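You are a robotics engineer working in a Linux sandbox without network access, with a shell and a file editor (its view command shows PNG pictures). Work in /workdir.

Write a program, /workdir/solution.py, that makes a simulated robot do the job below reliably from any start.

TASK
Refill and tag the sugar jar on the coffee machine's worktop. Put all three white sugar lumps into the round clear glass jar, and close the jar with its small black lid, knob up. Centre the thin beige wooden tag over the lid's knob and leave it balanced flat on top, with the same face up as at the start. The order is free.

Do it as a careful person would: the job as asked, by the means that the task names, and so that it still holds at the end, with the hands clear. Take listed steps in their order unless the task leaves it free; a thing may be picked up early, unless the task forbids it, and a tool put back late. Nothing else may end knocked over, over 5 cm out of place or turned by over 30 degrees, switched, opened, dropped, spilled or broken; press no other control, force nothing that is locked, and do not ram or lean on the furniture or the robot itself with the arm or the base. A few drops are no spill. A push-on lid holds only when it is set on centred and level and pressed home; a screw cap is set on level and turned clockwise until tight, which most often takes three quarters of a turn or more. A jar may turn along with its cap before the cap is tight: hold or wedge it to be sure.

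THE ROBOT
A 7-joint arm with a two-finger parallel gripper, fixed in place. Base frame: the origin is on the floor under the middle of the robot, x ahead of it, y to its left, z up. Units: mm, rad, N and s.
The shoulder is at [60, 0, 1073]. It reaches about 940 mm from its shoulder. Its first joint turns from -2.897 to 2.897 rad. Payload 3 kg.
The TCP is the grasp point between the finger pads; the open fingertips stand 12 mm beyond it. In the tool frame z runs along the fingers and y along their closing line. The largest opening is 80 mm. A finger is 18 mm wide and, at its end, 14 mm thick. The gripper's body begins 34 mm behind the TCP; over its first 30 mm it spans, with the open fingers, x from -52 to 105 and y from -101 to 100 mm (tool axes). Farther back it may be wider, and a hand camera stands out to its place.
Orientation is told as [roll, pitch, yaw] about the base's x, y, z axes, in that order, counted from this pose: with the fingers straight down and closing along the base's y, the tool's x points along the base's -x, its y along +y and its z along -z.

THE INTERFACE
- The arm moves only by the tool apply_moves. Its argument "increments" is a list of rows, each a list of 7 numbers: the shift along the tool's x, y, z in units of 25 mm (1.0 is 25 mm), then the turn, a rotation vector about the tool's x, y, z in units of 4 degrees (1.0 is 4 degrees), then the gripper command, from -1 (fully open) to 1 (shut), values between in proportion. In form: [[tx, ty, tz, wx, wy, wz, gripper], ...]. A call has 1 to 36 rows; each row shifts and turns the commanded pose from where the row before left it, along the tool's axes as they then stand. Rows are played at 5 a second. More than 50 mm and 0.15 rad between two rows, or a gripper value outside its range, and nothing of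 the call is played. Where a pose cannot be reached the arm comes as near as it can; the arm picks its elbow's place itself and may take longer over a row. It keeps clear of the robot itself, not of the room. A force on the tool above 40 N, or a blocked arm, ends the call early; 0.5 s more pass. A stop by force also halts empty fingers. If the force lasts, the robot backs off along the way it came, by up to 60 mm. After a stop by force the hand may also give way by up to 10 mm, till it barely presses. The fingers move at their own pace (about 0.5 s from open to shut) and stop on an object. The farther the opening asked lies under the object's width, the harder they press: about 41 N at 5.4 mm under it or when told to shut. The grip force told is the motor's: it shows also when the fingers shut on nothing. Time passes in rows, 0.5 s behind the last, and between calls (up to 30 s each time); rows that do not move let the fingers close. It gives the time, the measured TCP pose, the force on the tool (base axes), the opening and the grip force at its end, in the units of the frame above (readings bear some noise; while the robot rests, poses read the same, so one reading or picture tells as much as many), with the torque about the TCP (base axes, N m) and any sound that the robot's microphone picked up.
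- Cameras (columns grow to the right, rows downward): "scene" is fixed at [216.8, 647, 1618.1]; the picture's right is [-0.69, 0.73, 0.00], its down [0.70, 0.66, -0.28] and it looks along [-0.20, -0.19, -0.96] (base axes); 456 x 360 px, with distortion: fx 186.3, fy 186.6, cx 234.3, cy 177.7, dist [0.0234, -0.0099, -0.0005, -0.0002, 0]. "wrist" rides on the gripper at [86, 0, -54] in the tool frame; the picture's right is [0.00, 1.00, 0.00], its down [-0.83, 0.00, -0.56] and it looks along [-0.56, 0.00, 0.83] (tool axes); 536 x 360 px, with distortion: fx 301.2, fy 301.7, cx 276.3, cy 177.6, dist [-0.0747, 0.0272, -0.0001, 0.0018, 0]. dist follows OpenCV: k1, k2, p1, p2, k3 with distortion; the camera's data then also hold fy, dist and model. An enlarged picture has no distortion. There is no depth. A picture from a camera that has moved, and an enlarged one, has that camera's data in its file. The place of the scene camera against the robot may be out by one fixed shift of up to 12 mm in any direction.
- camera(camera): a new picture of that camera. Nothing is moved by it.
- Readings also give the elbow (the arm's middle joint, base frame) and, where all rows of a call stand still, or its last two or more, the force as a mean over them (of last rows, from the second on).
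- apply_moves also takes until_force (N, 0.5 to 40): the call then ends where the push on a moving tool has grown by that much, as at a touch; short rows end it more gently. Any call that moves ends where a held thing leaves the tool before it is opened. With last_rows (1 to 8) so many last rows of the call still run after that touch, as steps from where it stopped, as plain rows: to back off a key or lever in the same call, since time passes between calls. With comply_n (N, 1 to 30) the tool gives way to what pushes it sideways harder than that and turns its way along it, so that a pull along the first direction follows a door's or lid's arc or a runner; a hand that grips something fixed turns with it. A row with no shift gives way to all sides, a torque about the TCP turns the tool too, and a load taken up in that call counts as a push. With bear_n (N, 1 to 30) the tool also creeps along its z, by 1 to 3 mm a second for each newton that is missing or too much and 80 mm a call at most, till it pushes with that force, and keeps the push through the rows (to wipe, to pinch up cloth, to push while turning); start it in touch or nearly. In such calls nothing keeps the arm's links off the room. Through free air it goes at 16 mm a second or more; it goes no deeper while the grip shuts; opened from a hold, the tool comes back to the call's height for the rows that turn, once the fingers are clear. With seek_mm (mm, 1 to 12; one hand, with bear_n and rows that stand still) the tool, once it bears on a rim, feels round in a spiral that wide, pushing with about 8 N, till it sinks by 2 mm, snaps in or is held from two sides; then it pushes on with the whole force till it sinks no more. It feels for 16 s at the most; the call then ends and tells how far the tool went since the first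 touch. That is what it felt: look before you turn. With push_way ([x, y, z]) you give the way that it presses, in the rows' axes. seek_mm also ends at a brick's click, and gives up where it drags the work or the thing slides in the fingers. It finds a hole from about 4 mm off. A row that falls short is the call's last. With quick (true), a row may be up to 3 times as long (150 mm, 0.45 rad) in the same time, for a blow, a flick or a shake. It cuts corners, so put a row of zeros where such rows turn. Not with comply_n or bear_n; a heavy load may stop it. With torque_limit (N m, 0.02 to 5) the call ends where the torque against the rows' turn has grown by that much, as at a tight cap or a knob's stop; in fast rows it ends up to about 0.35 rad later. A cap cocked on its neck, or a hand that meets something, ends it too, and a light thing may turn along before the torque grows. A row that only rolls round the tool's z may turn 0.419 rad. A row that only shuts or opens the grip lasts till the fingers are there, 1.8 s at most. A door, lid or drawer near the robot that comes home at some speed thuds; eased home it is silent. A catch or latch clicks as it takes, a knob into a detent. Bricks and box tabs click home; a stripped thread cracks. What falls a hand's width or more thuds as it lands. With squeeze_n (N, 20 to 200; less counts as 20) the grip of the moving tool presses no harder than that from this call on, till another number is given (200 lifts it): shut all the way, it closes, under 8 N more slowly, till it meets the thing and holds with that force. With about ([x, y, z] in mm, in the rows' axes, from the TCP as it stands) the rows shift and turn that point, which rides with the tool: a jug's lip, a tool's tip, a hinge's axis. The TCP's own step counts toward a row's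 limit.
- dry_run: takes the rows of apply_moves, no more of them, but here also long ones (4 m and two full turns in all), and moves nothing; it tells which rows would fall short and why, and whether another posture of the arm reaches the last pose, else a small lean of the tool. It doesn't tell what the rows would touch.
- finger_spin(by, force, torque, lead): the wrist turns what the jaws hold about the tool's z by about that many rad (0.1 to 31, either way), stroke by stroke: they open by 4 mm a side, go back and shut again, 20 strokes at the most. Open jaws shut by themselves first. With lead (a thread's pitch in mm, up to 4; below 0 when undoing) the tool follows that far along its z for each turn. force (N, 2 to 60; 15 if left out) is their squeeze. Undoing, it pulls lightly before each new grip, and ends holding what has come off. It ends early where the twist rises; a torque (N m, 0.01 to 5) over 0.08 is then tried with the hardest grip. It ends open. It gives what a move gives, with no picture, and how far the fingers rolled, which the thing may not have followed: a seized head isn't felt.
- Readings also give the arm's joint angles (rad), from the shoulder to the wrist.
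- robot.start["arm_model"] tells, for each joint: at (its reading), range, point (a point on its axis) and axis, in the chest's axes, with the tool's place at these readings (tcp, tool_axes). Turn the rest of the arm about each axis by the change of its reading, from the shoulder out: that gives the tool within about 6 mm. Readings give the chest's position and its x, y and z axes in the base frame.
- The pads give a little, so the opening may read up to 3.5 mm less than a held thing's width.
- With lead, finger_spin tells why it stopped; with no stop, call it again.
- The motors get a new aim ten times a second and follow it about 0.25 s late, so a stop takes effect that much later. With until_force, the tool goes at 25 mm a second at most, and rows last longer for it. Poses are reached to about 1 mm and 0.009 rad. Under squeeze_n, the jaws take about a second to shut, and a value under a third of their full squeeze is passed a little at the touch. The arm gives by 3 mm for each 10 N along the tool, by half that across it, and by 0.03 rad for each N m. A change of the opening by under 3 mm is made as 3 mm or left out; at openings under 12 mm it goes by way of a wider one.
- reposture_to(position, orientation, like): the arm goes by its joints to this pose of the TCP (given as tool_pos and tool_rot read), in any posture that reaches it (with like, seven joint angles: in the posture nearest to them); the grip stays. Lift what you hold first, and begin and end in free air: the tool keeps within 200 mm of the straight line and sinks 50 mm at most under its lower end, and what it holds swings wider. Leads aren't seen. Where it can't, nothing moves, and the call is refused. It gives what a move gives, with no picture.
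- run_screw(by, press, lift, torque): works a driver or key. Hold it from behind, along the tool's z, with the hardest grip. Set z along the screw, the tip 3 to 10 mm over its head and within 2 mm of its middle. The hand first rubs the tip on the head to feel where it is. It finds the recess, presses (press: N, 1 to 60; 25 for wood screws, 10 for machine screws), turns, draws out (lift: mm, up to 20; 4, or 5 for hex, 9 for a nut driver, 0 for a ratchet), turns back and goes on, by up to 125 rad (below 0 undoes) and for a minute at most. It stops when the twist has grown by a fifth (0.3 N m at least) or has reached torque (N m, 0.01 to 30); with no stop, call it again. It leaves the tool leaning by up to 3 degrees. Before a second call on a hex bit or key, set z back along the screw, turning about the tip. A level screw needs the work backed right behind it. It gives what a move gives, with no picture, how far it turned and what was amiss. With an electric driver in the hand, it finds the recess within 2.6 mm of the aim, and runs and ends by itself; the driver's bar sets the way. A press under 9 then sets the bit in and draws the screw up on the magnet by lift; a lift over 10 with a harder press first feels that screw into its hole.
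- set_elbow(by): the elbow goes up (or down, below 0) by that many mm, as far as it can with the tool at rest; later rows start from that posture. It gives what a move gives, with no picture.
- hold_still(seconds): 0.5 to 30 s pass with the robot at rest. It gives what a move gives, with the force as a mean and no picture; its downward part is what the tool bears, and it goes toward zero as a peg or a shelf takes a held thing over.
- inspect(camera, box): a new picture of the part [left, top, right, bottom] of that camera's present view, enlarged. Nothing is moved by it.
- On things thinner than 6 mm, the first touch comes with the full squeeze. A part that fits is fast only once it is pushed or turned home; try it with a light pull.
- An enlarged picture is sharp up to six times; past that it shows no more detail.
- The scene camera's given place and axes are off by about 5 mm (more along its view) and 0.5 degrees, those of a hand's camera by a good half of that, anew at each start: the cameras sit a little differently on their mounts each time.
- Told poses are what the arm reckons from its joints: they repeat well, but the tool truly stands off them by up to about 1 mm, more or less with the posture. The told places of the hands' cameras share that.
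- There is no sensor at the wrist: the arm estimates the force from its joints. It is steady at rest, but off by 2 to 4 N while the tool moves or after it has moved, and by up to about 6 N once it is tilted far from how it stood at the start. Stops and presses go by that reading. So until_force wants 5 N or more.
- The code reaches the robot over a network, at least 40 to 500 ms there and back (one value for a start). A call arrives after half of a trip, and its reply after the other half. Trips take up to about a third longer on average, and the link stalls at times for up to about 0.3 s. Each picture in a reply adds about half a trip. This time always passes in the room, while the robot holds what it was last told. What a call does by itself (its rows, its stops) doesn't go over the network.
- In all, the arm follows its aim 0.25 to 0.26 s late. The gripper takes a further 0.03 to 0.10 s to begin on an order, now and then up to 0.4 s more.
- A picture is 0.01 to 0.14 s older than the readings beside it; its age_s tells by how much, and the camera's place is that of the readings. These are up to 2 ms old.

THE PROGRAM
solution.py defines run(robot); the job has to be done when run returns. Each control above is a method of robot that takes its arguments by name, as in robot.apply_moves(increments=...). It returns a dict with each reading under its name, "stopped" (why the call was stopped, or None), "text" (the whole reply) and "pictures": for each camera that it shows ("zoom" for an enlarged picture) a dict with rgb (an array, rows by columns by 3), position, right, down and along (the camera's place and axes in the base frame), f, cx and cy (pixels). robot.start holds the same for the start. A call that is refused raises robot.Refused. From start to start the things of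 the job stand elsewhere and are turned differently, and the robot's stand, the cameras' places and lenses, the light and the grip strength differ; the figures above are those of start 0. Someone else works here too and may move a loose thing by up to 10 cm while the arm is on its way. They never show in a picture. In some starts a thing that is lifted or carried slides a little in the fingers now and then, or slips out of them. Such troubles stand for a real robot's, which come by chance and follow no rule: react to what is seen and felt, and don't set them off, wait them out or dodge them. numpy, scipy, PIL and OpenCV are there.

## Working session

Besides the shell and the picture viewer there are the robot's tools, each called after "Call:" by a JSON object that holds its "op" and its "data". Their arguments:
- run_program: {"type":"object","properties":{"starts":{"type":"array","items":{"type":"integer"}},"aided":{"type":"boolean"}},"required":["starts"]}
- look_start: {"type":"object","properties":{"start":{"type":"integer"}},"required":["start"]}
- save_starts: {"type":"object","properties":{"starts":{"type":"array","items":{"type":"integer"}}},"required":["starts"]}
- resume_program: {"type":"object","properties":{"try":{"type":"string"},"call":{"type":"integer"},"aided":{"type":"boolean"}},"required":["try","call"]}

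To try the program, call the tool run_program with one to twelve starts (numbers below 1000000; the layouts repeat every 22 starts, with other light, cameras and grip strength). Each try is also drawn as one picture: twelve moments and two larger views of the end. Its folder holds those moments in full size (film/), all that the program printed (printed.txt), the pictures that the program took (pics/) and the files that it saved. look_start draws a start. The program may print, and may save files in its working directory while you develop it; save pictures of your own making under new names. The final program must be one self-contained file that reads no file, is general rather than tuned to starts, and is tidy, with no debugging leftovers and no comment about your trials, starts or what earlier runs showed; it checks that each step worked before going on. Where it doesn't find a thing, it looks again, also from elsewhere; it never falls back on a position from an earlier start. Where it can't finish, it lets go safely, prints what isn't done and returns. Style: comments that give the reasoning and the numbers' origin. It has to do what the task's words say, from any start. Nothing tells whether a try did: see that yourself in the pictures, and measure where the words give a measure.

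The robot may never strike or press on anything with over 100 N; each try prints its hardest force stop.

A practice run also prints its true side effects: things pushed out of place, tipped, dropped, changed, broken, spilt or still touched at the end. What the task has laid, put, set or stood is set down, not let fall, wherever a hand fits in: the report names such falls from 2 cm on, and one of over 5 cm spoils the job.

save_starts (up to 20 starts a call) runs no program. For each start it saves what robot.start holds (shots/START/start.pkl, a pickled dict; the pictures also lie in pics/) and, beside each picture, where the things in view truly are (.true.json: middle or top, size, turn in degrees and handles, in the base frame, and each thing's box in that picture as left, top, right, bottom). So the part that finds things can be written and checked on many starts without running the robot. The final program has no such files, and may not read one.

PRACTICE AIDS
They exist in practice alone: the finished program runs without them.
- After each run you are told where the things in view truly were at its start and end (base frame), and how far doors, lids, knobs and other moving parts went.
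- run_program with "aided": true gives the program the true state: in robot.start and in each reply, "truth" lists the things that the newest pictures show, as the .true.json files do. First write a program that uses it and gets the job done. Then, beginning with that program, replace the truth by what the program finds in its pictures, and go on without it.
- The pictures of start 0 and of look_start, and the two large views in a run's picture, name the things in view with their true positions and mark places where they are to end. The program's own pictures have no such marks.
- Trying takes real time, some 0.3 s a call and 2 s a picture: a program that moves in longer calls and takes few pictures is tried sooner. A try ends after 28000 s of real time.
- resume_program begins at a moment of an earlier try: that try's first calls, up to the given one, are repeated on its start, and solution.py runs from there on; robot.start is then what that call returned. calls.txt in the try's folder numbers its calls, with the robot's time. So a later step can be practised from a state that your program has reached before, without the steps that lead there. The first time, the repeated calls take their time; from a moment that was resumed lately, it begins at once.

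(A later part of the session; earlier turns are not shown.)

```bash
cd /workdir; cat src/e_see.py
```

```text
# -------------------------------------------------------------------------------------- seeing

class View:
    """A picture of the hand camera. mount holds the TCP's place in the camera's own axes, and
    the turn by which those are off from the told ones; without it the told camera counts."""

    def __init__(self, picture, pose, opening, mount=None):
        self.picture, self.pose, self.opening = picture, pose, opening
        self.rgb = picture["rgb"].astype(np.float32)
        self.grey = self.rgb.mean(2)
        self.focus = np.array([picture["f"], picture.get("fy", picture["f"])])
        self.centre = np.array([picture["cx"], picture["cy"]])
        self.dist = np.array(picture.get("dist", np.zeros(5)), float)
        self.remount(mount)
        # Where the picture shows more than the fingers; 5 px are left for the mount's error.
        self.free = np.zeros(self.grey.shape, np.uint8)
        self.free[3:-3, 3:-3] = 1
        for finger in np.split(fingers(opening), 2):
            for part in (finger[finger[:, 2] > -10], finger[finger[:, 2] < -5]):
                self.cover(part @ axes_of(pose).T + pose[:3])

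    def remount(self, mount):
        told = np.column_stack([self.picture[axis] for axis in ("right", "down", "along")])
        left, _, right = np.linalg.svd(told)
        self.place, self.axes = np.array(self.picture["position"]), left @ right
        if mount is not None:
            self.axes = self.axes @ turn(mount[3:])
            self.place = self.pose[:3] - self.axes @ mount[:3]

    def cover(self, points):
        hull = cv2.convexHull(self.project(points).round().astype(np.int32))
        cv2.fillConvexPoly(self.free, hull, 0)
        cv2.polylines(self.free, [hull], True, 0, 9)

    def past(self, *things):
        """The same view, less what the things hide."""
        view = copy.copy(self)
        view.free = self.free.copy()
        for thing in things:
            points = thing.placed(thing.corners())
            if ((points - self.place) @ self.axes[:, 2]).min() > 5:
                view.cover(points)
        return view

    def project(self, points):
        local = (points - self.place) @ self.axes
        x, y = np.moveaxis(local[..., :2] / np.maximum(local[..., 2:], 1e-2), -1, 0)
        k1, k2, p1, p2, k3 = self.dist
        r2 = np.minimum(x * x + y * y, 3)
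        gain = 1 + r2 * (k1 + r2 * (k2 + r2 * k3))
        bent = [x * gain + 2 * p1 * x * y + p2 * (r2 + 2 * x * x),
                y * gain + 2 * p2 * x * y + p1 * (r2 + 2 * y * y)]
        return (np.stack(bent, -1) * self.focus + self.centre).clip(-1e4, 1e4)

    def rays(self, pixels):
        """Directions in the camera's own axes."""
        flat = cv2.undistortPoints(((pixels - self.centre) / self.focus)[:, None], np.eye(3),
                                   self.dist)[:, 0]
        return np.column_stack([flat, np.ones(len(flat))])

    def sample(self, image, pixels):
        return cv2.remap(image, np.float32(pixels), None, cv2.INTER_LINEAR)

    def flatten(self, grid):
        """The picture on a grid of places, and where the grid is in view."""
        pixels = self.project(grid)
        return self.sample(self.rgb, pixels), self.sample(self.free, pixels) > 0

    def sees(self, points, room, things):
        """Which of the points lie in the picture, with nothing known before them."""
        seen = self.sample(self.free, self.project(points)[None])[0] > 0
        way = self.place - points
        length = np.linalg.norm(way, axis=1)[:, None, None]
        line = points[:, None] + way[:, None] * np.linspace(0, 1, 30)[1:, None] ** 2
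        line += way[:, None] / length * 3
        gaps = [room.distance(line, [Room.TRAY] + Room.BREWER) + 3]
        gaps += [thing.distance(line) for thing in things]
        return seen & (np.min(gaps, axis=(0, 2)) > 0)


def level_grid(frame, u, v, h, mm=1.0):
    """Places on a level plane, for these ranges in a room's axes."""
    across, along = np.meshgrid(np.arange(*u, mm), np.arange(*v, mm))
    return np.stack([across, along, np.full_like(across, h)], -1) @ frame.axes.T + frame.origin


def pattern_axes(half, mm, yaw):
    """The coordinates of a square pattern's pixels, turned by yaw."""
    x, y = np.meshgrid(*[np.arange(-(half // mm), half // mm + 1) * mm] * 2)
    return x * np.cos(yaw) + y * np.sin(yaw), y * np.cos(yaw) - x * np.sin(yaw)


def ripple(view, grid, fine, coarse):
    """The flattened picture's detail between two sizes (in pixels), whatever the light."""
    rgb, seen = view.flatten(grid)
    bright = np.log(rgb.mean(2) + 20)
    detail = cv2.GaussianBlur(bright, (0, 0), fine) - cv2.GaussianBlur(bright, (0, 0), coarse)
    seen = cv2.erode(np.uint8(seen), np.ones((7, 7), np.uint8)) > 0
    return detail * seen, seen


def peak(scores):
    """The highest score, and its (row, column) to a fraction of a pixel."""
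    place = np.array(np.unravel_index(scores.argmax(), scores.shape))
    exact = place.astype(float)
    for axis, step in enumerate(np.eye(2, dtype=int)):
        if 0 < place[axis] < scores.shape[axis] - 1:
            before, top, after = (scores[tuple(place + k * step)] for k in (-1, 0, 1))
            exact[axis] += (before - after) / min(2 * (before - 2 * top + after), -1e-9)
    return scores.max(), exact


def find_grille(views, frame, half, yaws, mm):
    """The room, from the drip grille's ten bright bars, and how well they match (0 to 1).
    The search covers a square about the frame's origin, and these turns from its axes."""
    # The bars are 100 mm long and 11 mm apart; their middle lies 64.5 mm from the tray's front.
    grid = level_grid(frame, (-half, half), (64.5 - half, 64.5 + half), 20.5, mm)
    image = sum(ripple(view, grid, 0.7, 5 / mm)[0].clip(-0.25, 0.25) for view in views)
    # A faint chequer keeps the parts out of view from matching.
    image += np.float32(np.indices(image.shape).sum(0) % 2 - 0.5) * 0.03
    best = (0, None, 0)
    for yaw in yaws:
        u, v = pattern_axes(70, mm, yaw)
        bars = -np.cos(v * 2 * np.pi / 11) * (np.abs(u) < 50) * (np.abs(v) < 55)
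        score, place = peak(cv2.matchTemplate(image, np.float32(bars - bars.mean()),
                                              cv2.TM_CCORR_NORMED))
        if score > best[0]:
            best = (score, place + 70 // mm, yaw)
    score, (row, column), yaw = best
    middle = frame.at(column * mm - half, row * mm + 64.5 - half, 0)
    room = Room(middle, frame.yaw + yaw)
    if room.axes[:, 1] @ middle < 0:    # the wall is on the side away from the robot
        room = Room(middle, room.yaw + np.pi)
    return Room(room.at(0, -64.5, 0), wrap(room.yaw)), score


def solve(misfit, values, spread, scale):
    """Least squares from these values on. Each value is taken to lie within about its spread of
    zero, and misfits well over scale count for little."""
    for _ in range(4):
        miss = misfit(values)
        slope = np.column_stack([misfit(values + step) - miss
                                 for step in np.diag(spread) / 100]) * 100
        weighted = slope.T / (1 + (miss / scale) ** 2)
        values = values - spread * np.linalg.solve(weighted @ slope + np.eye(len(values)),
                                                   weighted @ miss + values / spread)
    return values


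def speckle_pairs(views, room, reach):
    """For each two views, the rays on which both see the same patches of the worktop."""
    grid = level_grid(room, (-285, 340), (-185, 150), 0)
    flat = [ripple(view, grid, 1.2, 8) for view in views]
    half, edge = 20, 20 + reach
    pairs = []
    for i, j in itertools.combinations(range(len(views)), 2):
        matches = []
        for row, column in itertools.product(*(range(edge, n - edge, 25) for n in grid.shape[:2])):
            small = np.s_[row - half:row + half + 1, column - half:column + half + 1]
            large = np.s_[row - edge:row + edge + 1, column - edge:column + edge + 1]
            # Strong contrast comes from things that stand above the worktop.
            if (flat[i][1][small].all() and flat[j][1][large].all()
                    and np.abs(flat[i][0][small]).max() < 0.7):
                score, place = peak(cv2.matchTemplate(flat[j][0][large], flat[i][0][small],
                                                      cv2.TM_CCOEFF_NORMED))
                if score > 0.8 and np.abs(place - reach).max() < reach - 0.5:
                    here = grid[row, column]
                    matches.append((here, here + room.axes[:, :2] @ (place[::-1] - reach)))
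        if matches:
            pairs.append([(view, view.rays(view.project(places))) for view, places
                          in zip((views[i], views[j]), np.swapaxes(matches, 0, 1))])
    return pairs


def calibrate(views, room):
    """The camera's mount and the worktop's height. The fingers in the pictures tell where the
    camera sits; its turn and the height are those at which the views agree on the speckle."""
    seen = []
    for view in views:
        pads = fit(Thing("pads", view.pose[:3], axes_of(view.pose)), [view], room, [],
                   np.array([5, 5, 5, 0.003, 0.0002, 0.0002]), axes_of(view.pose))
        if pads.score > 0.8:
            seen.append((pads.foot - view.place) @ view.axes)
    if not seen:
        raise Trouble("the fingers aren't to be seen")
    tcp = np.median(seen, axis=0)

    def on_top(view, rays, top):
        rays = rays @ view.axes.T
        return (view.place + rays * (top - view.place[2]) / rays[:, 2:])[:, :2].ravel()

    def misfit(values):
        for view in views:
            view.remount(np.r_[tcp, values[:3]])
        top = room.top + values[3]
        # A view's patches share the error of its told pose, so each counts as if 6 mm unsure.
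        return np.concatenate([on_top(*a, top) - on_top(*b, top) for a, b in pairs]) / 6

    values = np.zeros(4)
    for reach in (12, 4):
        pairs = speckle_pairs(views, Room(room.at(0, 0, values[3]), room.yaw), reach)
        if sum(len(pair[0][1]) for pair in pairs) < 60:
            raise Trouble("the views of the worktop don't agree")
        values = solve(misfit, values, np.array([0.004, 0.004, 0.004, 20]), reach / 20)
        misfit(values)
    return np.r_[tcp, values[:3]], room.top + values[3]


def outline(thing, view):
    """Points on the thing's outline in this view and the outline's way there, in its own axes."""
    if thing.kind == "jar":
        points = circle(RIM_R, RIM_H, 72)
        return points, np.cross(UP, points) / RIM_R
    if thing.kind == "pads":
        # Where each dark pad meets its pale finger: along the finger, and across the pad's heel.
        ends = np.array([[[7.7, 9.7, 9], [8.8, 9.7, -4.5]], [[7.5, 8.1, -6.1], [-7.5, 8.1, -6.1]]])
        ends = ends + [0, view.opening / 2, 0]
        ends = np.vstack([ends, ends * [1, -1, 1]])
        return (np.vstack([np.linspace(a, b, 14) for a, b in ends]),
                np.repeat(ends[:, 1] - ends[:, 0], 14, axis=0) / 15)
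    corners = thing.corners()
    pixels = view.project(thing.placed(corners))
    order = cv2.convexHull(np.float32(pixels), returnPoints=False)[:, 0]
    points, ways = [], []
    for a, b in zip(order, np.roll(order, -1)):
        count = int(np.clip(np.linalg.norm(pixels[b] - pixels[a]) / 3, 1, 20))
        way = corners[b] - corners[a]
        points += [corners[a] + way * share for share in np.linspace(0.05, 0.95, count + 2)[1:-1]]
        ways += [way / max(np.linalg.norm(way), 1e-9)] * count
    return np.array(points), np.array(ways)


def beige(rgb):
    """High for the tag alone: yellower than glass and glare, and greener than the cork coaster."""
    return np.minimum(rgb @ np.float32([1, 0.4, -1.2]), rgb @ np.float32([-2.2, 3.3, 1.2])).clip(0)


def find_edges(thing, view, reach, room, others):
    """Looks across the thing's outline, up to reach mm either way, for its edge.
    Returns, for each point in view: the point, the edge's pixel, the normal and the contrast."""
    points, ways = outline(thing, view)
    places = thing.placed(points)
    seen = view.sees(places, room, others) | (thing.kind == "pads")
    if seen.sum() < 5:
        return None
    pixels = view.project(places)
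    normals = (view.project(thing.placed(points + ways * 0.1)) - pixels)[:, ::-1] * [1, -1]
    normals /= np.linalg.norm(normals, axis=1)[:, None] + 1e-9
    normals *= np.sign(((pixels - pixels.mean(0)) * normals).sum(1))[:, None]
    points, pixels, normals = points[seen], pixels[seen], normals[seen]
    scale = view.focus[0] / np.linalg.norm(places.mean(0) - view.place)     # pixels to the mm
    if thing.kind == "jar":
        # The bead shows as a bright line 3.5 mm wide.
        width = max(1.4 * scale, 1.0)
        x = np.arange(-int(width * 12), int(width * 12) + 1) / 4 / width
        kernel = (1 - x * x) * np.exp(-x * x / 2)
    else:
        x = np.arange(-12, 13) / 4
        kernel = x * np.exp(-x * x / 2) * (1 if thing.kind in ("lid", "pads") else -1)
    kernel = (kernel - kernel.mean()) / np.abs(kernel).sum() * 2
    count = int(max(reach * scale, 1.5) * 4)
    offsets = np.arange(-count - len(x) // 2, count + len(x) // 2 + 1) / 4
    lines = pixels[:, None] + normals[:, None] * offsets[:, None]
    profile = view.sample(view.grey, lines)
    if thing.kind == "tag":
        # The root makes light of a side in the shade.
        profile = 14 * np.sqrt(beige(view.sample(view.rgb, lines)) + 5) - 30
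    windows = np.lib.stride_tricks.sliding_window_view(profile, len(x), axis=1)
    response = windows @ kernel
    best = response.argmax(1)
    rows = np.arange(len(best))
    contrast = response[rows, best] / (windows.mean(2)[rows, best] + 20)
    contrast[(best == 0) | (best == 2 * count)] = 0
    return points, pixels + normals * (best - count)[:, None] / 4, normals, contrast


# How far a thing that stands flat may be off its guess: shifts along, and turns about, three axes.
STANDING = np.array([6, 6, 0.02, 0.0002, 0.0002, 0.3])
LEANING = np.array([6, 6, 4, 0.1, 0.1, 0.3])    # the same for a tag on or against the coaster


def fit(thing, views, room, others, spread=STANDING, axes=np.eye(3)):
    """The thing moved until its outline lies on the edges in the pictures, with its score."""
    # The contrast that counts as an edge.
    least = {"jar": 0.1, "lid": 0.15, "tag": 0.15}.get(thing.kind, 0.25)
    if thing.size is None:      # a turn of a round thing doesn't show
        spread = np.r_[spread[:5], 0.0002]

    def changed(change):
        return thing.changed(axes @ change[:3], axes @ change[3:])

    def misses(change):
        now = changed(change)
        return [((view.project(now.placed(points)) - pixels) * normals).sum(1)
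                for view, points, pixels, normals, _ in marks]

    def misfit(change):
        return np.concatenate([miss * (mark[4] > least)
                               for miss, mark in zip(misses(change), marks)])

    change = np.zeros(6)
    for span in (6, 3, 1.5, 0.8):
        marks = [(view, find_edges(changed(change), view, span, room, others)) for view in views]
        marks = [(view, *found) for view, found in marks if found]
        if not marks:
            return None
        change = solve(misfit, change, spread, 0.3 + span / 2)
    found = changed(change)
    # A box needs most of its outline in view; of a round thing, an arc tells enough.
    needed = 0.3 if thing.size is None else 0.6
    shares = []
    for miss, (view, points, *_, contrast) in zip(misses(change), marks):
        near = 1.0 + 0.4 * view.focus[0] / np.linalg.norm(found.foot - view.place)
        hits = np.sum((np.abs(miss) < near) & (contrast > least))
        shares.append(hits / max(len(points), needed * len(outline(found, view)[0])))
    # Glare may spoil a view, so the better half of the views tells the score.
    found.score = np.mean(sorted(shares)[len(shares) // 2:])
    return found


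def lid_scores(view, grid, mm):
    """The lid is as dark as the worktop, so single edges mislead. It is told by a smooth face
    within a round edge: for each place, the edge's steepness over the face's, as a logarithm."""
    rgb, seen = view.flatten(grid)
    seen = cv2.erode(np.float32(seen), np.ones((5, 5), np.uint8))
    image = cv2.GaussianBlur(np.log(rgb + 20), (0, 0), 1.2 / mm)
    along_u, along_v = (cv2.Sobel(image, -1, *way) / 8 / mm for way in ((1, 0), (0, 1)))
    u, v = pattern_axes(40, mm, 0)
    radius = np.hypot(u, v)
    edge = np.clip(1 - np.abs(radius - LID_R) / mm, 0, 1)
    face = np.abs(radius - 25) < 8

    def total(values, pattern):
        return cv2.filter2D(np.float32(values * seen), -1, np.float32(pattern / pattern.sum()),
                            borderType=cv2.BORDER_CONSTANT)

    def steepness(slope):
        # The limits keep the grain, and a short piece of a bright edge, from counting for much.
        return np.log(np.sqrt((slope ** 2).mean(2)).clip(max=0.05) + 0.002)

    outer = np.mean([total(steepness(along_u * np.cos(way) + along_v * np.sin(way)),
                           edge * (np.abs(wrap(np.arctan2(v, u) - way, np.pi)) < np.pi / 16))
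                     for way in np.arange(8) * np.pi / 8], axis=0)
    inner = total(steepness(np.hypot(along_u, along_v) * 0.7), face)
    edge_seen, face_seen = total(1, edge).clip(0.01), total(1, face).clip(0.01)
    dark = total(rgb.mean(2), face) < 90 * face_seen
    return (outer / edge_seen - inner / face_seen) * (dark & (edge_seen > 0.6) & (face_seen > 0.6))


def find_lid(views, room, level, near=None):
    """The lid, standing at this height anywhere or else within 10 mm of a thing, as a list."""
    ranges, mm = [(-330, 385), (-230, 300)], 1.5
    if near is not None:
        ranges, mm = [(middle - 52, middle + 52) for middle in room.local(near.foot)[:2]], 0.75
    grid = level_grid(room, *ranges, level + DISC_H[1], mm)
    scores = np.max([lid_scores(view, grid, mm) for view in views], axis=0)
    feet = grid - UP * (level + DISC_H[1])
    scores *= (room.inset(feet) > 0) & (room.distance(feet) > 15)
    if near is not None:
        scores *= np.linalg.norm((feet - near.foot)[..., :2], axis=2) < 10
    score, (row, column) = peak(scores)
    lid = Thing("lid", room.at(ranges[0][0] + column * mm, ranges[1][0] + row * mm, level))
    lid.score = score
    # The lid scores from 1.0 to 1.7, other things up to 0.8.
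    return [lid] if score > 0.92 else []


def held_lid_marks(lid, view):
    """The points of the held lid's outline that can be relied on, their ways, and the picture."""
    def toward_camera(points):
        return (lid.placed(points) - lid.foot) @ axes_of(view.pose)[:, 0]

    disc, ways = outline(lid, view)
    disc = np.vstack([disc + ways * mm for mm in (-2, 0, 2)])
    knob, face = circle(KNOB_R, LID_H - 0.5), circle(26, 12)
    ways = np.vstack([ways, ways, ways, np.cross(UP, knob) / KNOB_R])
    # The fingers leave the disc's near half in view, and between them the far side of the knob.
    used = np.r_[toward_camera(disc) > -12, toward_camera(knob) < -6]
    # With bright parts cut off, the jar's rim draws no more than a speckle does.
    face = view.project(lid.placed(face[toward_camera(face) > 5]))
    shade = np.median(view.sample(view.grey, face[None]))
    image = np.minimum(view.grey, 1.5 * shade + 10) / (shade + 20)
    return np.vstack([disc, knob])[used], ways[used], image


def held_tag_marks(tag, view):
    """The same for the tag. The wall may be as bright as it is, but is less yellow."""
    yellow = view.rgb @ np.float32([2, 0.8, -2.8]) / (view.grey + view.grey.mean())
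    return *outline(tag, view), yellow


def match_held(thing, view):
    """The thing in the fingers, from its whole outline tried at all small slides and swings."""
    axes = axes_of(view.pose)
    points, ways, image = (held_lid_marks if thing.kind == "lid" else held_tag_marks)(thing, view)
    pixels = view.project(thing.placed(points))
    used = view.sample(view.free, pixels[None])[0] > 0
    normals = (view.project(thing.placed(points + ways * 0.1)) - pixels)[used, ::-1] * [1, -1]
    normals /= np.linalg.norm(normals, axis=1)[:, None]
    x, y, z = ((thing.placed(points[used]) - view.pose[:3]) @ axes).T
    best = np.zeros(3)      # the slide along the tool's x and z, and the swing
    for blur, step, counts in ((1.5, 1, (12, 8, 9)), (1, 0.3, (7, 7, 7))):
        smooth = cv2.GaussianBlur(image, (0, 0), blur)
        slopes = np.dstack([cv2.Sobel(smooth, -1, 1, 0), cv2.Sobel(smooth, -1, 0, 1)]) * blur / 3.2
        changes = np.array(list(itertools.product(*(range(-n, n + 1) for n in counts))))
        changes = best + changes * [0.8, 0.8, 0.025] * step
        along, down, swing = changes.T[..., None]
        moved = np.stack([np.cos(swing) * x + np.sin(swing) * z + along, y + 0 * swing,
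                          np.cos(swing) * z - np.sin(swing) * x + down], -1)
        across = view.sample(slopes, view.project(moved @ axes.T + view.pose[:3])) * normals
        scores = np.sqrt(np.abs(across.sum(-1))).mean(1)
        best = changes[scores.argmax()]
    swing = axes[:, 1] * best[2]
    arm = thing.foot - view.pose[:3]
    found = thing.changed(turn(swing) @ arm - arm + axes @ [best[0], 0, best[1]], swing)
    found.score = scores.max()
    return found


# For each kind: the height above its foot at which it is looked for, and the turns to try.
SEARCH = {"lump": (8, [0]), "tag": (4, np.arange(0, np.pi, 0.175)), "jar": (RIM_H, [0]),
          "coaster": (COASTER_H, [0])}


def contrast_pattern(kind, yaw, mm):
    """Weights for the kind's bright parts, less those for the dark ones next to them."""
    u, v = pattern_axes({"lump": 24, "coaster": 68}.get(kind, 54), mm, yaw)
    radius = np.hypot(u, v)
    if kind == "lump":
        bright, dark = radius < 7, np.abs(radius - 20) < 3
    elif kind == "tag":
        outside = np.maximum(np.abs(u) - TAG[0] / 2, np.abs(v) - TAG[1] / 2)
        bright, dark = np.abs(outside + 5) < 3, np.abs(outside - 5) < 3
    elif kind == "jar":
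        bright, dark = np.abs(radius - RIM_R) < 2, np.abs(np.abs(radius - RIM_R) - 5) < 1.5
    else:
        bright, dark = np.abs(radius - COASTER_R + 5) < 3, np.abs(radius - COASTER_R - 6) < 3
    return np.float32(bright / bright.sum() - dark / dark.sum())


def propose(kind, view, room, level, count):
    """Where in this view the kind, standing at this height, looks likeliest to be."""
    mm = 1.5
    height, yaws = SEARCH[kind]
    grid = level_grid(room, (-350, 400), (-250, 300), level + height, mm)
    rgb, seen = view.flatten(grid)
    bright = np.log((beige(rgb) if kind == "tag" else rgb[..., 2 if kind == "lump" else 0]) + 20)
    bright[~seen] = np.log(60)      # about the worktop's own brightness
    scores = np.array([cv2.filter2D(bright, -1, contrast_pattern(kind, yaw, mm)) for yaw in yaws])
    best = scores.max(0) * (room.inset(grid) > 8)
    found = []
    for _ in range(count):
        row, column = np.unravel_index(best.argmax(), best.shape)
        if best[row, column] < (0.15 if kind == "jar" else 0.4):
            break
        yaw = room.yaw + yaws[scores[:, row, column].argmax()]
        found.append(Thing(kind, grid[row, column] - UP * height, turn(UP * yaw)))
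        cv2.circle(best, (int(column), int(row)), int(14 / mm), 0, -1)
    return found


def fit_lump(lump, views, room, others):
    """The best fit among the lump's turns, standing flat or on its side."""
    fits = []
    for size, yaws in ((LUMP, (0, 0.52, 1.05)), (LUMP[[0, 2, 1]], (0, 0.79, 1.57, 2.36))):
        for yaw in yaws:
            guess = Thing("lump", lump.foot, turn(UP * (lump.yaw + yaw)), size)
            fits.append(fit(guess, views, room, others))
        best = max(fits, key=lambda found: found.score if found else 0)
        if best is None or not 0.45 < best.score < 0.9:
            break
    return best


SURE = {"lump": 0.7, "tag": 0.6, "jar": 0.55, "lid": 0.55, "coaster": 0.6}


def find(kind, views, room, others, level=0.0, spread=STANDING):
    """All things of this kind that stand at this height in the views, the surest first."""
    found, tried = [], []
    for view in views:
        for guess in propose(kind, view, room, level, 8 if kind == "lump" else 3):
            if (any(guess.apart(thing) < 4 for thing in tried)
                    or any(guess.apart(thing) < 12 for thing in found)):
                continue
            tried.append(guess)
            thing = (fit_lump(guess, views, room, others) if kind == "lump"
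                     else fit(guess, views, room, others, spread))
            if thing and thing.score > SURE[kind] and all(thing.apart(old) > 10 for old in found):
                found.append(thing)
    return sorted(found, key=lambda thing: -thing.score)


def find_tag(views, room, others, coasters):
    """The tag, as a list: flat on the worktop, on or against the coaster, or on the knob."""
    def near_coaster(tags, mm):
        return tags and any(coaster.apart(tags[0]) < mm for coaster in coasters)

    tags = find("tag", views, room, others)
    if not tags or near_coaster(tags, COASTER_R + TAG[0] / 2):
        tags = find("tag", views, room, others, COASTER_H / 2, LEANING) or tags
    if near_coaster(tags, COASTER_R - 2):   # with its middle inside the rim, it lies flat
        tags = find("tag", views, room, others, COASTER_H) or tags
    return (tags or find("tag", views, room, [], KNOB_H))[:1]
```

```bash
cd /workdir; sed -n 1,420p src/f_job.py
```

```text
# ------------------------------------------------------------------------------------- the job

# Places to look over the worktop from: u, v, h, yaw from facing the wall, pitch. The first three
# show all of it; the others look behind things, and vary the posture for the calibration.
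LOOKOUTS = [(0, -230, 365, 0, 0), (170, -170, 300, 0.7, 0), (-170, -190, 300, -0.7, 0),
            (-170, -60, 230, 0, 0.3), (-30, -180, 200, 0, -0.35), (190, -60, 230, 0, 0.3)]
ZERO = np.zeros(6)
# For each kind: the opening to come with, the squeeze, and the widths that tell of a good hold.
GRIPS = {"lump": (30, 20, (9, 20)), "lid": (36, 35, (13, 20)), "tag": (62, 20, (43, 51))}
# For each kind: the height at which it is let go in or on the jar, and the hover above that.
# The fingers widen behind their pads and would meet the rim with the TCP 19 mm below it, so they
# go 12 mm deep with a lump. From higher hovers the wrist would reach the wall cupboard.
SEATS = {"lump": (JAR_H - 12, 65), "lid": (SEAT_H, 40), "tag": (KNOB_H, 27)}
LEANS = (0, -0.15, 0.15, -0.3, 0.3)     # pitches that gain reach, or room beside the brewer
IN_PLACE = 46       # a jar that has had to give way ends within this of its place
PERCH = COASTER_R - 8   # a tag whose middle is this far out on the coaster still lies firmly

# A way to work somewhere: how awkward it is, the opening, and its poses from a hover on.
Way = collections.namedtuple("Way", "cost opening poses")


def way_down(cost, opening, pose, room):
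    """The way along the fingers, with a halt 30 mm short of the pose."""
    hover = backed(pose, max(room.top + HOVER - pose[2], 30))
    return Way(cost, opening, [hover, backed(pose, 30), pose])


def entries(poses, room):
    """A way's poses as they are; then, in case the brewer overhangs them, with the hand coming
    down before or beside the halt and sliding in from there, 10 mm lower."""
    yield poses
    if len(poses) == 3:
        hover, halt, last = poses
        for u, v in ((0, -70), (70, 0), (-70, 0), (0, -130)):
            aside, low = room.axes @ [u, v, 0], backed(halt, -10)
            yield [shifted(hover, aside), shifted(low, aside), low, last]


def raised(tag, room):
    """Whether the tag lies flat on something that lets the fingers reach past it."""
    return tag.foot[2] > room.top + COASTER_H - 2 and tag.tilt < 0.06


def grasps(thing, room, leans=None):
    """The ways to take the thing squarely, with these leans; without them, in any manner."""
    opening = GRIPS[thing.kind][0]
    period = {"lump": np.pi / 2, "tag": np.pi, "lid": np.pi / 6}[thing.kind]
    turns, skews = np.arange(0, 2 * np.pi - 0.1, period), [0]
    manners = [(0, opening, 0, 0, 0)]   # cost, opening, roll, and the shifts ahead and aside
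    # The heights, above its underside, of the part to take and of the fingertips.
    aim, tips = (LID_H - 10, 20) if thing.kind == "lid" else (thing.size[2] / 2, 3)
    if thing.kind == "tag" and not raised(thing, room):
        tips -= thing.foot[2] - room.top    # one that leans is taken from the worktop too
    if leans is None:
        leans = np.linspace(-0.7, 0.7, 15)      # beyond that the hand's body meets the worktop
        if thing.kind == "lump":
            # Up to 0.4 rad askew, the shutting pads turn a thing square to themselves.
            skews = [0, -0.2, 0.2, -0.4, 0.4]
            # With more roll the higher pad would pass over the lump. In a corner the hand may
            # also come wide open and off centre: one finger then rakes the lump in.
            manners += [(0.4, opening, roll, 0, 0) for roll in (-0.1, 0.1)]
            manners += [(1, 80, 0, 0, aside) for aside in (-28, 28)]
        elif thing.kind == "tag":
            skews = [0, -0.2, 0.2, -0.4, 0.4]
            manners = [(abs(ahead) / 50, 72, 0, ahead, 0) for ahead in (0, -28, 28)]
    elif thing.kind == "tag" and raised(thing, room):
        # Past the coaster's edge. Shifted ahead, the hand keeps the whole tag in its picture.
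        tips -= COASTER_H
        manners = [(ahead / 20, 56, 0, ahead, 0) for ahead in (0, 11, 14, 17, 22)]
    ways = []
    for side, skew, pitch, manner in itertools.product(turns, skews, leans, manners):
        cost, opening, roll, ahead, aside = manner
        yaw = (room.facing if thing.kind == "lid" else thing.yaw) + side
        pose = np.r_[thing.foot + turn(UP * yaw) @ [ahead, 0, 0], yaw + skew, pitch, roll]
        axes = axes_of(pose)
        # The part to take comes to lie 4 mm from the pads' ends, or as near that as can be.
        pose = shifted(pose, UP * aim - axes[:, 2] * (TIP - 4) + axes[:, 1] * aside)
        pose[2] = thing.foot[2] + tips - (fingers(opening) @ axes[2]).min()
        cost += abs(pitch) + 1.5 * abs(skew) + 0.1 * abs(wrap(yaw - room.facing))
        ways.append(way_down(cost, opening, pose, room))
    return ways


def pushes(jar, shift, parts):
    """The ways to slide the jar, with or without its lid. The open fingers cradle its wall, so it
    follows even a little askew; their friction keeps it from tipping."""
    ways, opening = [], 75
    touching = np.sqrt(JAR_R ** 2 - (opening / 2) ** 2) + 9     # from the TCP to the jar's middle
    for askew, side, lean, height in itertools.product((0, -0.3, 0.3), (0, np.pi), LEANS, (68, 78)):
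        bearing = np.arctan2(shift[1], shift[0]) + askew
        ahead = turn(UP * bearing)[:, 0]
        touch = np.r_[jar.foot - ahead * touching + UP * height, bearing + side, lean, 0]
        if min(part.distance(HAND @ axes_of(touch).T + touch[:3]).min() for part in parts) > 4:
            start = shifted(touch, -ahead * 11)
            ways.append(Way(abs(askew) + abs(lean) + height / 50, opening,
                            [shifted(start, UP * (HOVER - height)), start, touch,
                             shifted(touch, shift)]))
    return ways


def pose_over(place, yaw, held):
    """The pose at which a held thing (given for the ZERO pose) stands level on the place."""
    x, y, z = FINGERS_DOWN @ held.axes[:, 2]
    pose = np.array([0, 0, 0, yaw, np.arctan2(x, np.hypot(y, z)), np.arctan(y / z)])
    return shifted(pose, place - held.carried(ZERO, pose).foot)


class Job:
    TRIES = 12

    def __init__(self, robot):
        self.robot = robot
        self.arm = Arm(robot)
        self.chain = Chain(robot.start)
        self.mount = None
        self.room = None
        self.things = []        # what stands about, as last seen
        self.held = None        # what is in the fingers, as it would lie with the hand at ZERO
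        self.goal = ZERO        # where the latest way ends ...
        self.spoilt = []        # ... and where those ended that led to a setback
        self.pushed = np.zeros(3)
        self.filled = self.perchings = 0
        self.closed = self.tagged = False

    # ---- what is known

    def all(self, kind):
        return [thing for thing in self.things if thing.kind == kind]

    def the(self, kind):
        if not self.all(kind):
            raise Trouble(f"the {kind} isn't to be seen")
        return self.all(kind)[0]

    def others(self, *things):
        return [other for other in self.things if other not in things]

    def on_jar(self, thing):
        return thing.foot[2] > self.room.top + JAR_H / 2

    def jar_things(self):
        """The jar, and the lid if that is on it."""
        return [self.the("jar")] + [lid for lid in self.all("lid") if self.on_jar(lid)]

    # ---- looking

    def look(self, box=None):
        self.arm.rest()
        reply = (self.robot.camera(camera="wrist") if box is None
                 else self.robot.inspect(camera="wrist", box=box))
        picture, = reply["pictures"].values()
        return View(picture, self.arm.pose, self.arm.opening, self.mount)

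    def first_views(self):
        """The start's picture; then, for as long as asked, pictures all round."""
        arm = self.arm
        yield View(self.robot.start["pictures"]["wrist"], arm.pose, arm.opening, self.mount)
        # Nothing is known of the room yet. So the hand draws back toward the shoulder, stays
        # high, and turns about the wrist, 200 mm above it.
        shoulder = self.chain.points[0]
        x, y, _ = arm.pose[:3] - shoulder
        bearing, reach = np.arctan2(y, x), np.hypot(x, y)
        wrist = arm.pose[:3] + UP * 200 - np.array([x, y, 0]) * np.clip(1 - 400 / reach, 0, 0.15)
        for pitch, turns in ((-0.3, (0, 0.8, 1.6, -0.8, -1.6)), (0.1, (-1.2, -0.4, 0.4, 1.2))):
            for yaw in bearing + np.array(turns):
                pose = backed(np.r_[wrist, yaw, pitch, 0], -200)
                pose[3] += 2 * np.pi * np.round((arm.pose[3] - yaw) / (2 * np.pi))
                if self.chain.follow(arm.joints, steps(arm.pose, pose, 30, 0.2)):
                    arm.sweep([pose])
                    yield self.look()
                    yield self.look([134, 70, 402, 250])    # far off, the bars blur unless enlarged

    def find_room(self):
        for view in self.first_views():
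            frame = Room(np.r_[view.pose[:2], USUAL_TOP], 0)
            self.room, score = find_grille([view], frame, 760, np.arange(0, np.pi, 0.06), 2)
            # Other things match by up to 0.35.
            if score > 0.45:
                break
        else:
            raise Trouble("the coffee machine isn't to be seen")
        views = self.look_round(LOOKOUTS[:3])
        self.room, score = find_grille(views, self.room, 110, np.arange(-0.07, 0.07, 0.01), 1)
        self.take_stock(views)
        views += self.look_round(LOOKOUTS[3:])
        self.mount, self.room.origin[2] = calibrate(views, self.room)
        self.room, _ = find_grille(views, self.room, 90, np.arange(-0.03, 0.03, 0.003), 0.5)
        self.take_stock(views)

    def look_round(self, lookouts):
        """The views from those of the lookouts that the arm can reach."""
        views = []
        for u, v, h, yaw, pitch in lookouts:
            pose = np.r_[self.room.at(u, v, h), self.room.facing + yaw, pitch, 0]
            route = self.planner(self.things).route(self.arm.joints, self.arm.pose, pose)
            if route:
                self.arm.sweep(route[0])
                views.append(self.look())
        return views

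    def find_jar(self, views):
        """The open jar; or, if it was last seen closed, the jar and its lid; or nothing."""
        if any(map(self.on_jar, self.all("lid"))):
            return self.find_closed_jar(views)
        return find("jar", views, self.room, [])[:1]

    def find_closed_jar(self, views):
        for lid in find_lid(views, self.room, SEAT_H):
            lid = fit(lid, views, self.room, [])    # the glass has to show round it
            if lid and lid.score > SURE["lid"]:
                return [Thing("jar", lid.foot - UP * SEAT_H), lid]
        return []

    def take_stock(self, views):
        if not views:
            raise Trouble("there is no way to look over the worktop")
        room = self.room
        jars = find("jar", views, room, [])[:1]
        self.closed = self.closed and not jars      # a lid that sits right hides the rim
        coasters = find("coaster", views, room, jars)[:1]
        lids, beside_jar = [], [view.past(*jars) for view in views]
        for lid in [] if self.closed else find_lid(beside_jar, room, COASTER_H / 2):
            bare = any(lid.apart(coaster) > COASTER_R for coaster in coasters)
            lids = find_lid(beside_jar, room, 0 if bare else COASTER_H, lid)
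        things = (jars + lids if jars and lids else self.find_closed_jar(views) or jars + lids)
        tags = find_tag(views, room, things, coasters)
        if not things and any(map(self.on_jar, self.all("lid"))):
            # The tag may hide the lid. The jar is measured anew before anything is put on it.
            things = self.jar_things()
        things += coasters + tags
        lumps = [lump for lump in find("lump", views, room, things)
                 if all(thing.distance(lump.foot + UP * 6) > 3 for thing in things)]
        # From afar a lump's turn is up to 0.15 rad off, so a close measurement is kept.
        known = [lump for lump in self.all("lump") if lump.close]
        self.things = things + [next((old for old in known if old.apart(lump) < 3), lump)
                                for lump in lumps]

    def survey(self):
        """Looks everything over anew; if the count is wrong, from more places."""
        views = self.look_round(LOOKOUTS[:3])
        self.take_stock(views)
        if (not all(self.all(kind) for kind in ("jar", "lid", "tag"))
                or len(self.all("lump")) != max(3 - self.filled, 0)):
            behind = [(u, v + 70, HOVER, yaw, 0) for yaw in (-1.4, 1.4)
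                      for u, v, _ in (self.room.local(jar.foot) for jar in self.all("jar"))]
            self.take_stock(views + self.look_round(LOOKOUTS[3:] + behind))

    def confirm(self, thing, view):
        """Measures the thing again where it was last seen."""
        beside = [other for other in self.things if other.apart(thing) > 20]
        if thing.kind == "lid" and not self.on_jar(thing):
            level = thing.foot[2] - self.room.top
            found, = find_lid([view.past(self.the("jar"))], self.room, level, thing) or [None]
        else:
            found = fit(thing, [view], self.room, beside)
        if found is None or found.score < 0.8 * SURE[thing.kind]:
            if view.sees(thing.placed(outline(thing, view)[0]), self.room, beside).mean() < 0.7:
                return thing
            thing.close = False
            raise Trouble(f"the {thing.kind} is no longer where it was")
        found.close = True
        self.things = self.others(thing) + [found]
        return found

    def mind_jar(self, view):
        """The jar is the one loose thing that is tall enough to be in the hand's way."""
        old, found = self.jar_things(), self.find_jar([self.past_load(view)])
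        if found and 8 < found[0].apart(old[0]) < 130:
            self.things = self.others(*old) + found
            raise Trouble("the jar is no longer where it was")

    def past_load(self, view):
        return view.past(self.held.carried(ZERO, view.pose)) if self.held else view

    def measure_jar(self, view):
        """Measures the jar by its rim, or by its lid. Returns whether it stood where expected."""
        old = self.jar_things()
        found = fit(old[-1], [self.past_load(view)], self.room, [])
        if found is None or found.score < 0.8 * SURE[found.kind]:
            return False
        self.things = self.others(*old) + [found]
        if found.kind == "lid":
            self.things.append(Thing("jar", found.foot - UP * SEAT_H))
        return True

    def check_jar(self, view):
        if not self.measure_jar(view):
            raise Trouble("the jar is no longer where it was")

    def seek_jar(self):
        """Looks for the jar from higher up, with the load kept over the worktop."""
        old = self.jar_things()
        u, v, _ = self.room.local(old[0].foot)
        for lookout in ((u, min(v + 30, -40), 260, 0, 0.1), (u, -150, 260, 0, 0),
                        (u / 2, -120, 300, -u / 400, 0)):
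            found = self.find_jar([self.past_load(view) for view in self.look_round([lookout])])
            if found:
                self.things = self.others(*old) + found
                return
        raise Trouble("the jar isn't to be seen")

    def measure_held(self, view):
        """Where the load lies in the fingers now: it may have slid, or swung about the pads."""
        guess = self.held.carried(ZERO, view.pose)
        found = match_held(guess, view)
        if guess.kind == "lid":
            # The match is good to 2 mm and 4 degrees: within that, the grasp tells it better.
            if (np.linalg.norm(found.foot - guess.foot) < 2.5
                    and found.axes[:, 2] @ guess.axes[:, 2] > np.cos(0.1)):
                return
        elif found.score < 0.42:    # a tag that is there scores over 0.5
            raise Trouble("the tag isn't to be seen in the fingers")
        self.held = found.carried(view.pose, ZERO)

    # ---- planning

    def planner(self, things, opening=None):
        load = None
        if self.held and self.held.kind != "lump":
            x, y, _ = self.held.corners().max(0)
            load = self.held.placed(box_skin((-x, x), (-y, y), (0, 4), 12)) @ FINGERS_DOWN
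        return Planner(self.chain, self.room, things, opening or self.arm.opening, load)

    def reaches(self, planner, pose):
        return any(planner.arm_gap(arrival, pose) > planner.TIGHT - 1
                   for _, arrival in planner.arrivals(self.arm.joints, self.arm.pose, pose))

    def fits(self, way, aims):
        """Whether hand and arm find room at the way's end."""
        planner, last = self.planner(self.others(*aims), way.opening), way.poses[-1]
        return planner.hand_gap(last) >= planner.TIGHT and self.reaches(planner, last)

    def doubt(self, way):
        """How often a like way has led to a setback: glare or a tight spot would do so again."""
        return sum(np.linalg.norm(change[:3]) < 30 and abs(wrap(change[3])) < 0.5
                   for change in (way.poses[-1] - pose for pose in self.spoilt))

    def plan(self, ways, things, aims, height=HOVER):
        """Finds the best way that the arm can reach and follow, touching none of the things but
        the aims. Returns the route to its hover, at least this high, and the way; or None."""
        joints, here = self.arm.joints, self.arm.pose
        beside = [thing for thing in things if thing not in aims]
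        planners = {opening: self.planner(beside, opening) for opening in {w.opening for w in ways}}
        queue = sorted((way.cost + self.doubt(way), number, False)
                       for number, way in enumerate(ways))
        while queue:
            cost, number, weighed = heapq.heappop(queue)
            way = ways[number]
            close, last = planners[way.opening], way.poses[-1]
            if not weighed:
                # Each mm of gap that is missing to 16 mm counts like 2 degrees of lean.
                gap = close.hand_gap(last)
                if gap >= close.TIGHT:
                    heapq.heappush(queue, (cost + 0.035 * max(16 - gap, 0), number, True))
            elif self.reaches(close, last):
                for poses in entries(way.poses, self.room):
                    line = np.vstack([poses[0], path(poses, 15, 1)])
                    if all(close.hand_gap(pose) >= close.TIGHT for pose in line[::-1]):
                        far = self.planner(things, way.opening)
                        route = far.route(joints, here, poses[0], height)
                        if route and close.clear(route[1], line) is not None:
                            return route[0], way._replace(poses=poses)
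        return None

    def approach(self, plan):
        """Goes to the plan's hover, and returns its way."""
        if plan is None:
            raise Trouble("the hand finds no room")
        route, way = plan
        self.goal = way.poses[-1]
        if not self.held:
            self.arm.grip(way.opening)
        self.arm.sweep(route, 15 if self.held else 30)      # slowly, so that no load is flung
        return way

    def check_way(self, corners, aims):
        """Poses that were corrected after a closer look may use up half of the least gap."""
        poses = path([self.arm.pose, *map(self.arm.near, corners)], 15, 0.1)
        planner = self.planner(self.others(*aims))
        if planner.clear(self.arm.joints, poses, planner.TIGHT / 2) is None:
            raise Trouble("the hand's way is no longer clear")

    def plan_seat(self, load, things):
        """The plan for putting this load (given for the ZERO pose) into or onto the jar."""
        room, (height, hover) = self.room, SEATS[load.kind]
        jar, = [thing for thing in things if thing.kind == "jar"]
        place = jar.foot + UP * height
        ways = []
        for yaw in room.facing + np.arange(-8, 8) * np.pi / 8:
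            # Edges show best with the dark worktop, not the floor, behind jar and load.
            behind = room.inset(place + turn(UP * yaw)[:, 0] * 150)
            cost = 0.1 * abs(yaw - room.facing) - min(behind, 60) / 600
            # With a lump it is the hand that has to be centred, and it may lean as it likes.
            poses = ([np.r_[place, yaw, lean, 0] for lean in LEANS] if load.kind == "lump"
                     else [pose_over(place, yaw, load)])
            ways += [Way(cost + abs(pose[4]), GRIPS[load.kind][0], [shifted(pose, UP * hover), pose])
                     for pose in poses]
        return self.plan(ways, things, [jar, *filter(self.on_jar, things)])

    def settable(self, thing, way, things):
        """Whether the thing, taken this way, can be set on the jar. The arm will stand
        differently by then, so 5 mm of height are kept in hand."""
        load = thing.carried(shifted(way.poses[-1], UP * 5), ZERO)
        return self.plan_seat(load, things) is not None

    def plan_grasp(self, thing, things):
        if thing.kind == "lump":
            return self.plan(grasps(thing, self.room), things, [thing])
        for lean in LEANS:
            plan = self.plan(grasps(thing, self.room, [lean]), things, [thing])
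            if plan and self.settable(thing, plan[1], things):
                return plan
        return None

    def plan_put_down(self):
        """The plan for setting the load down in the open, so that it is easy to take again."""
        room, ways = self.room, []
        for u, v in itertools.product(range(-200, 300, 50), (-120, -70)):
            place = room.at(u, v, 0)
            gap = min([thing.distance(place) for thing in self.things if thing.kind != "jar"]
```

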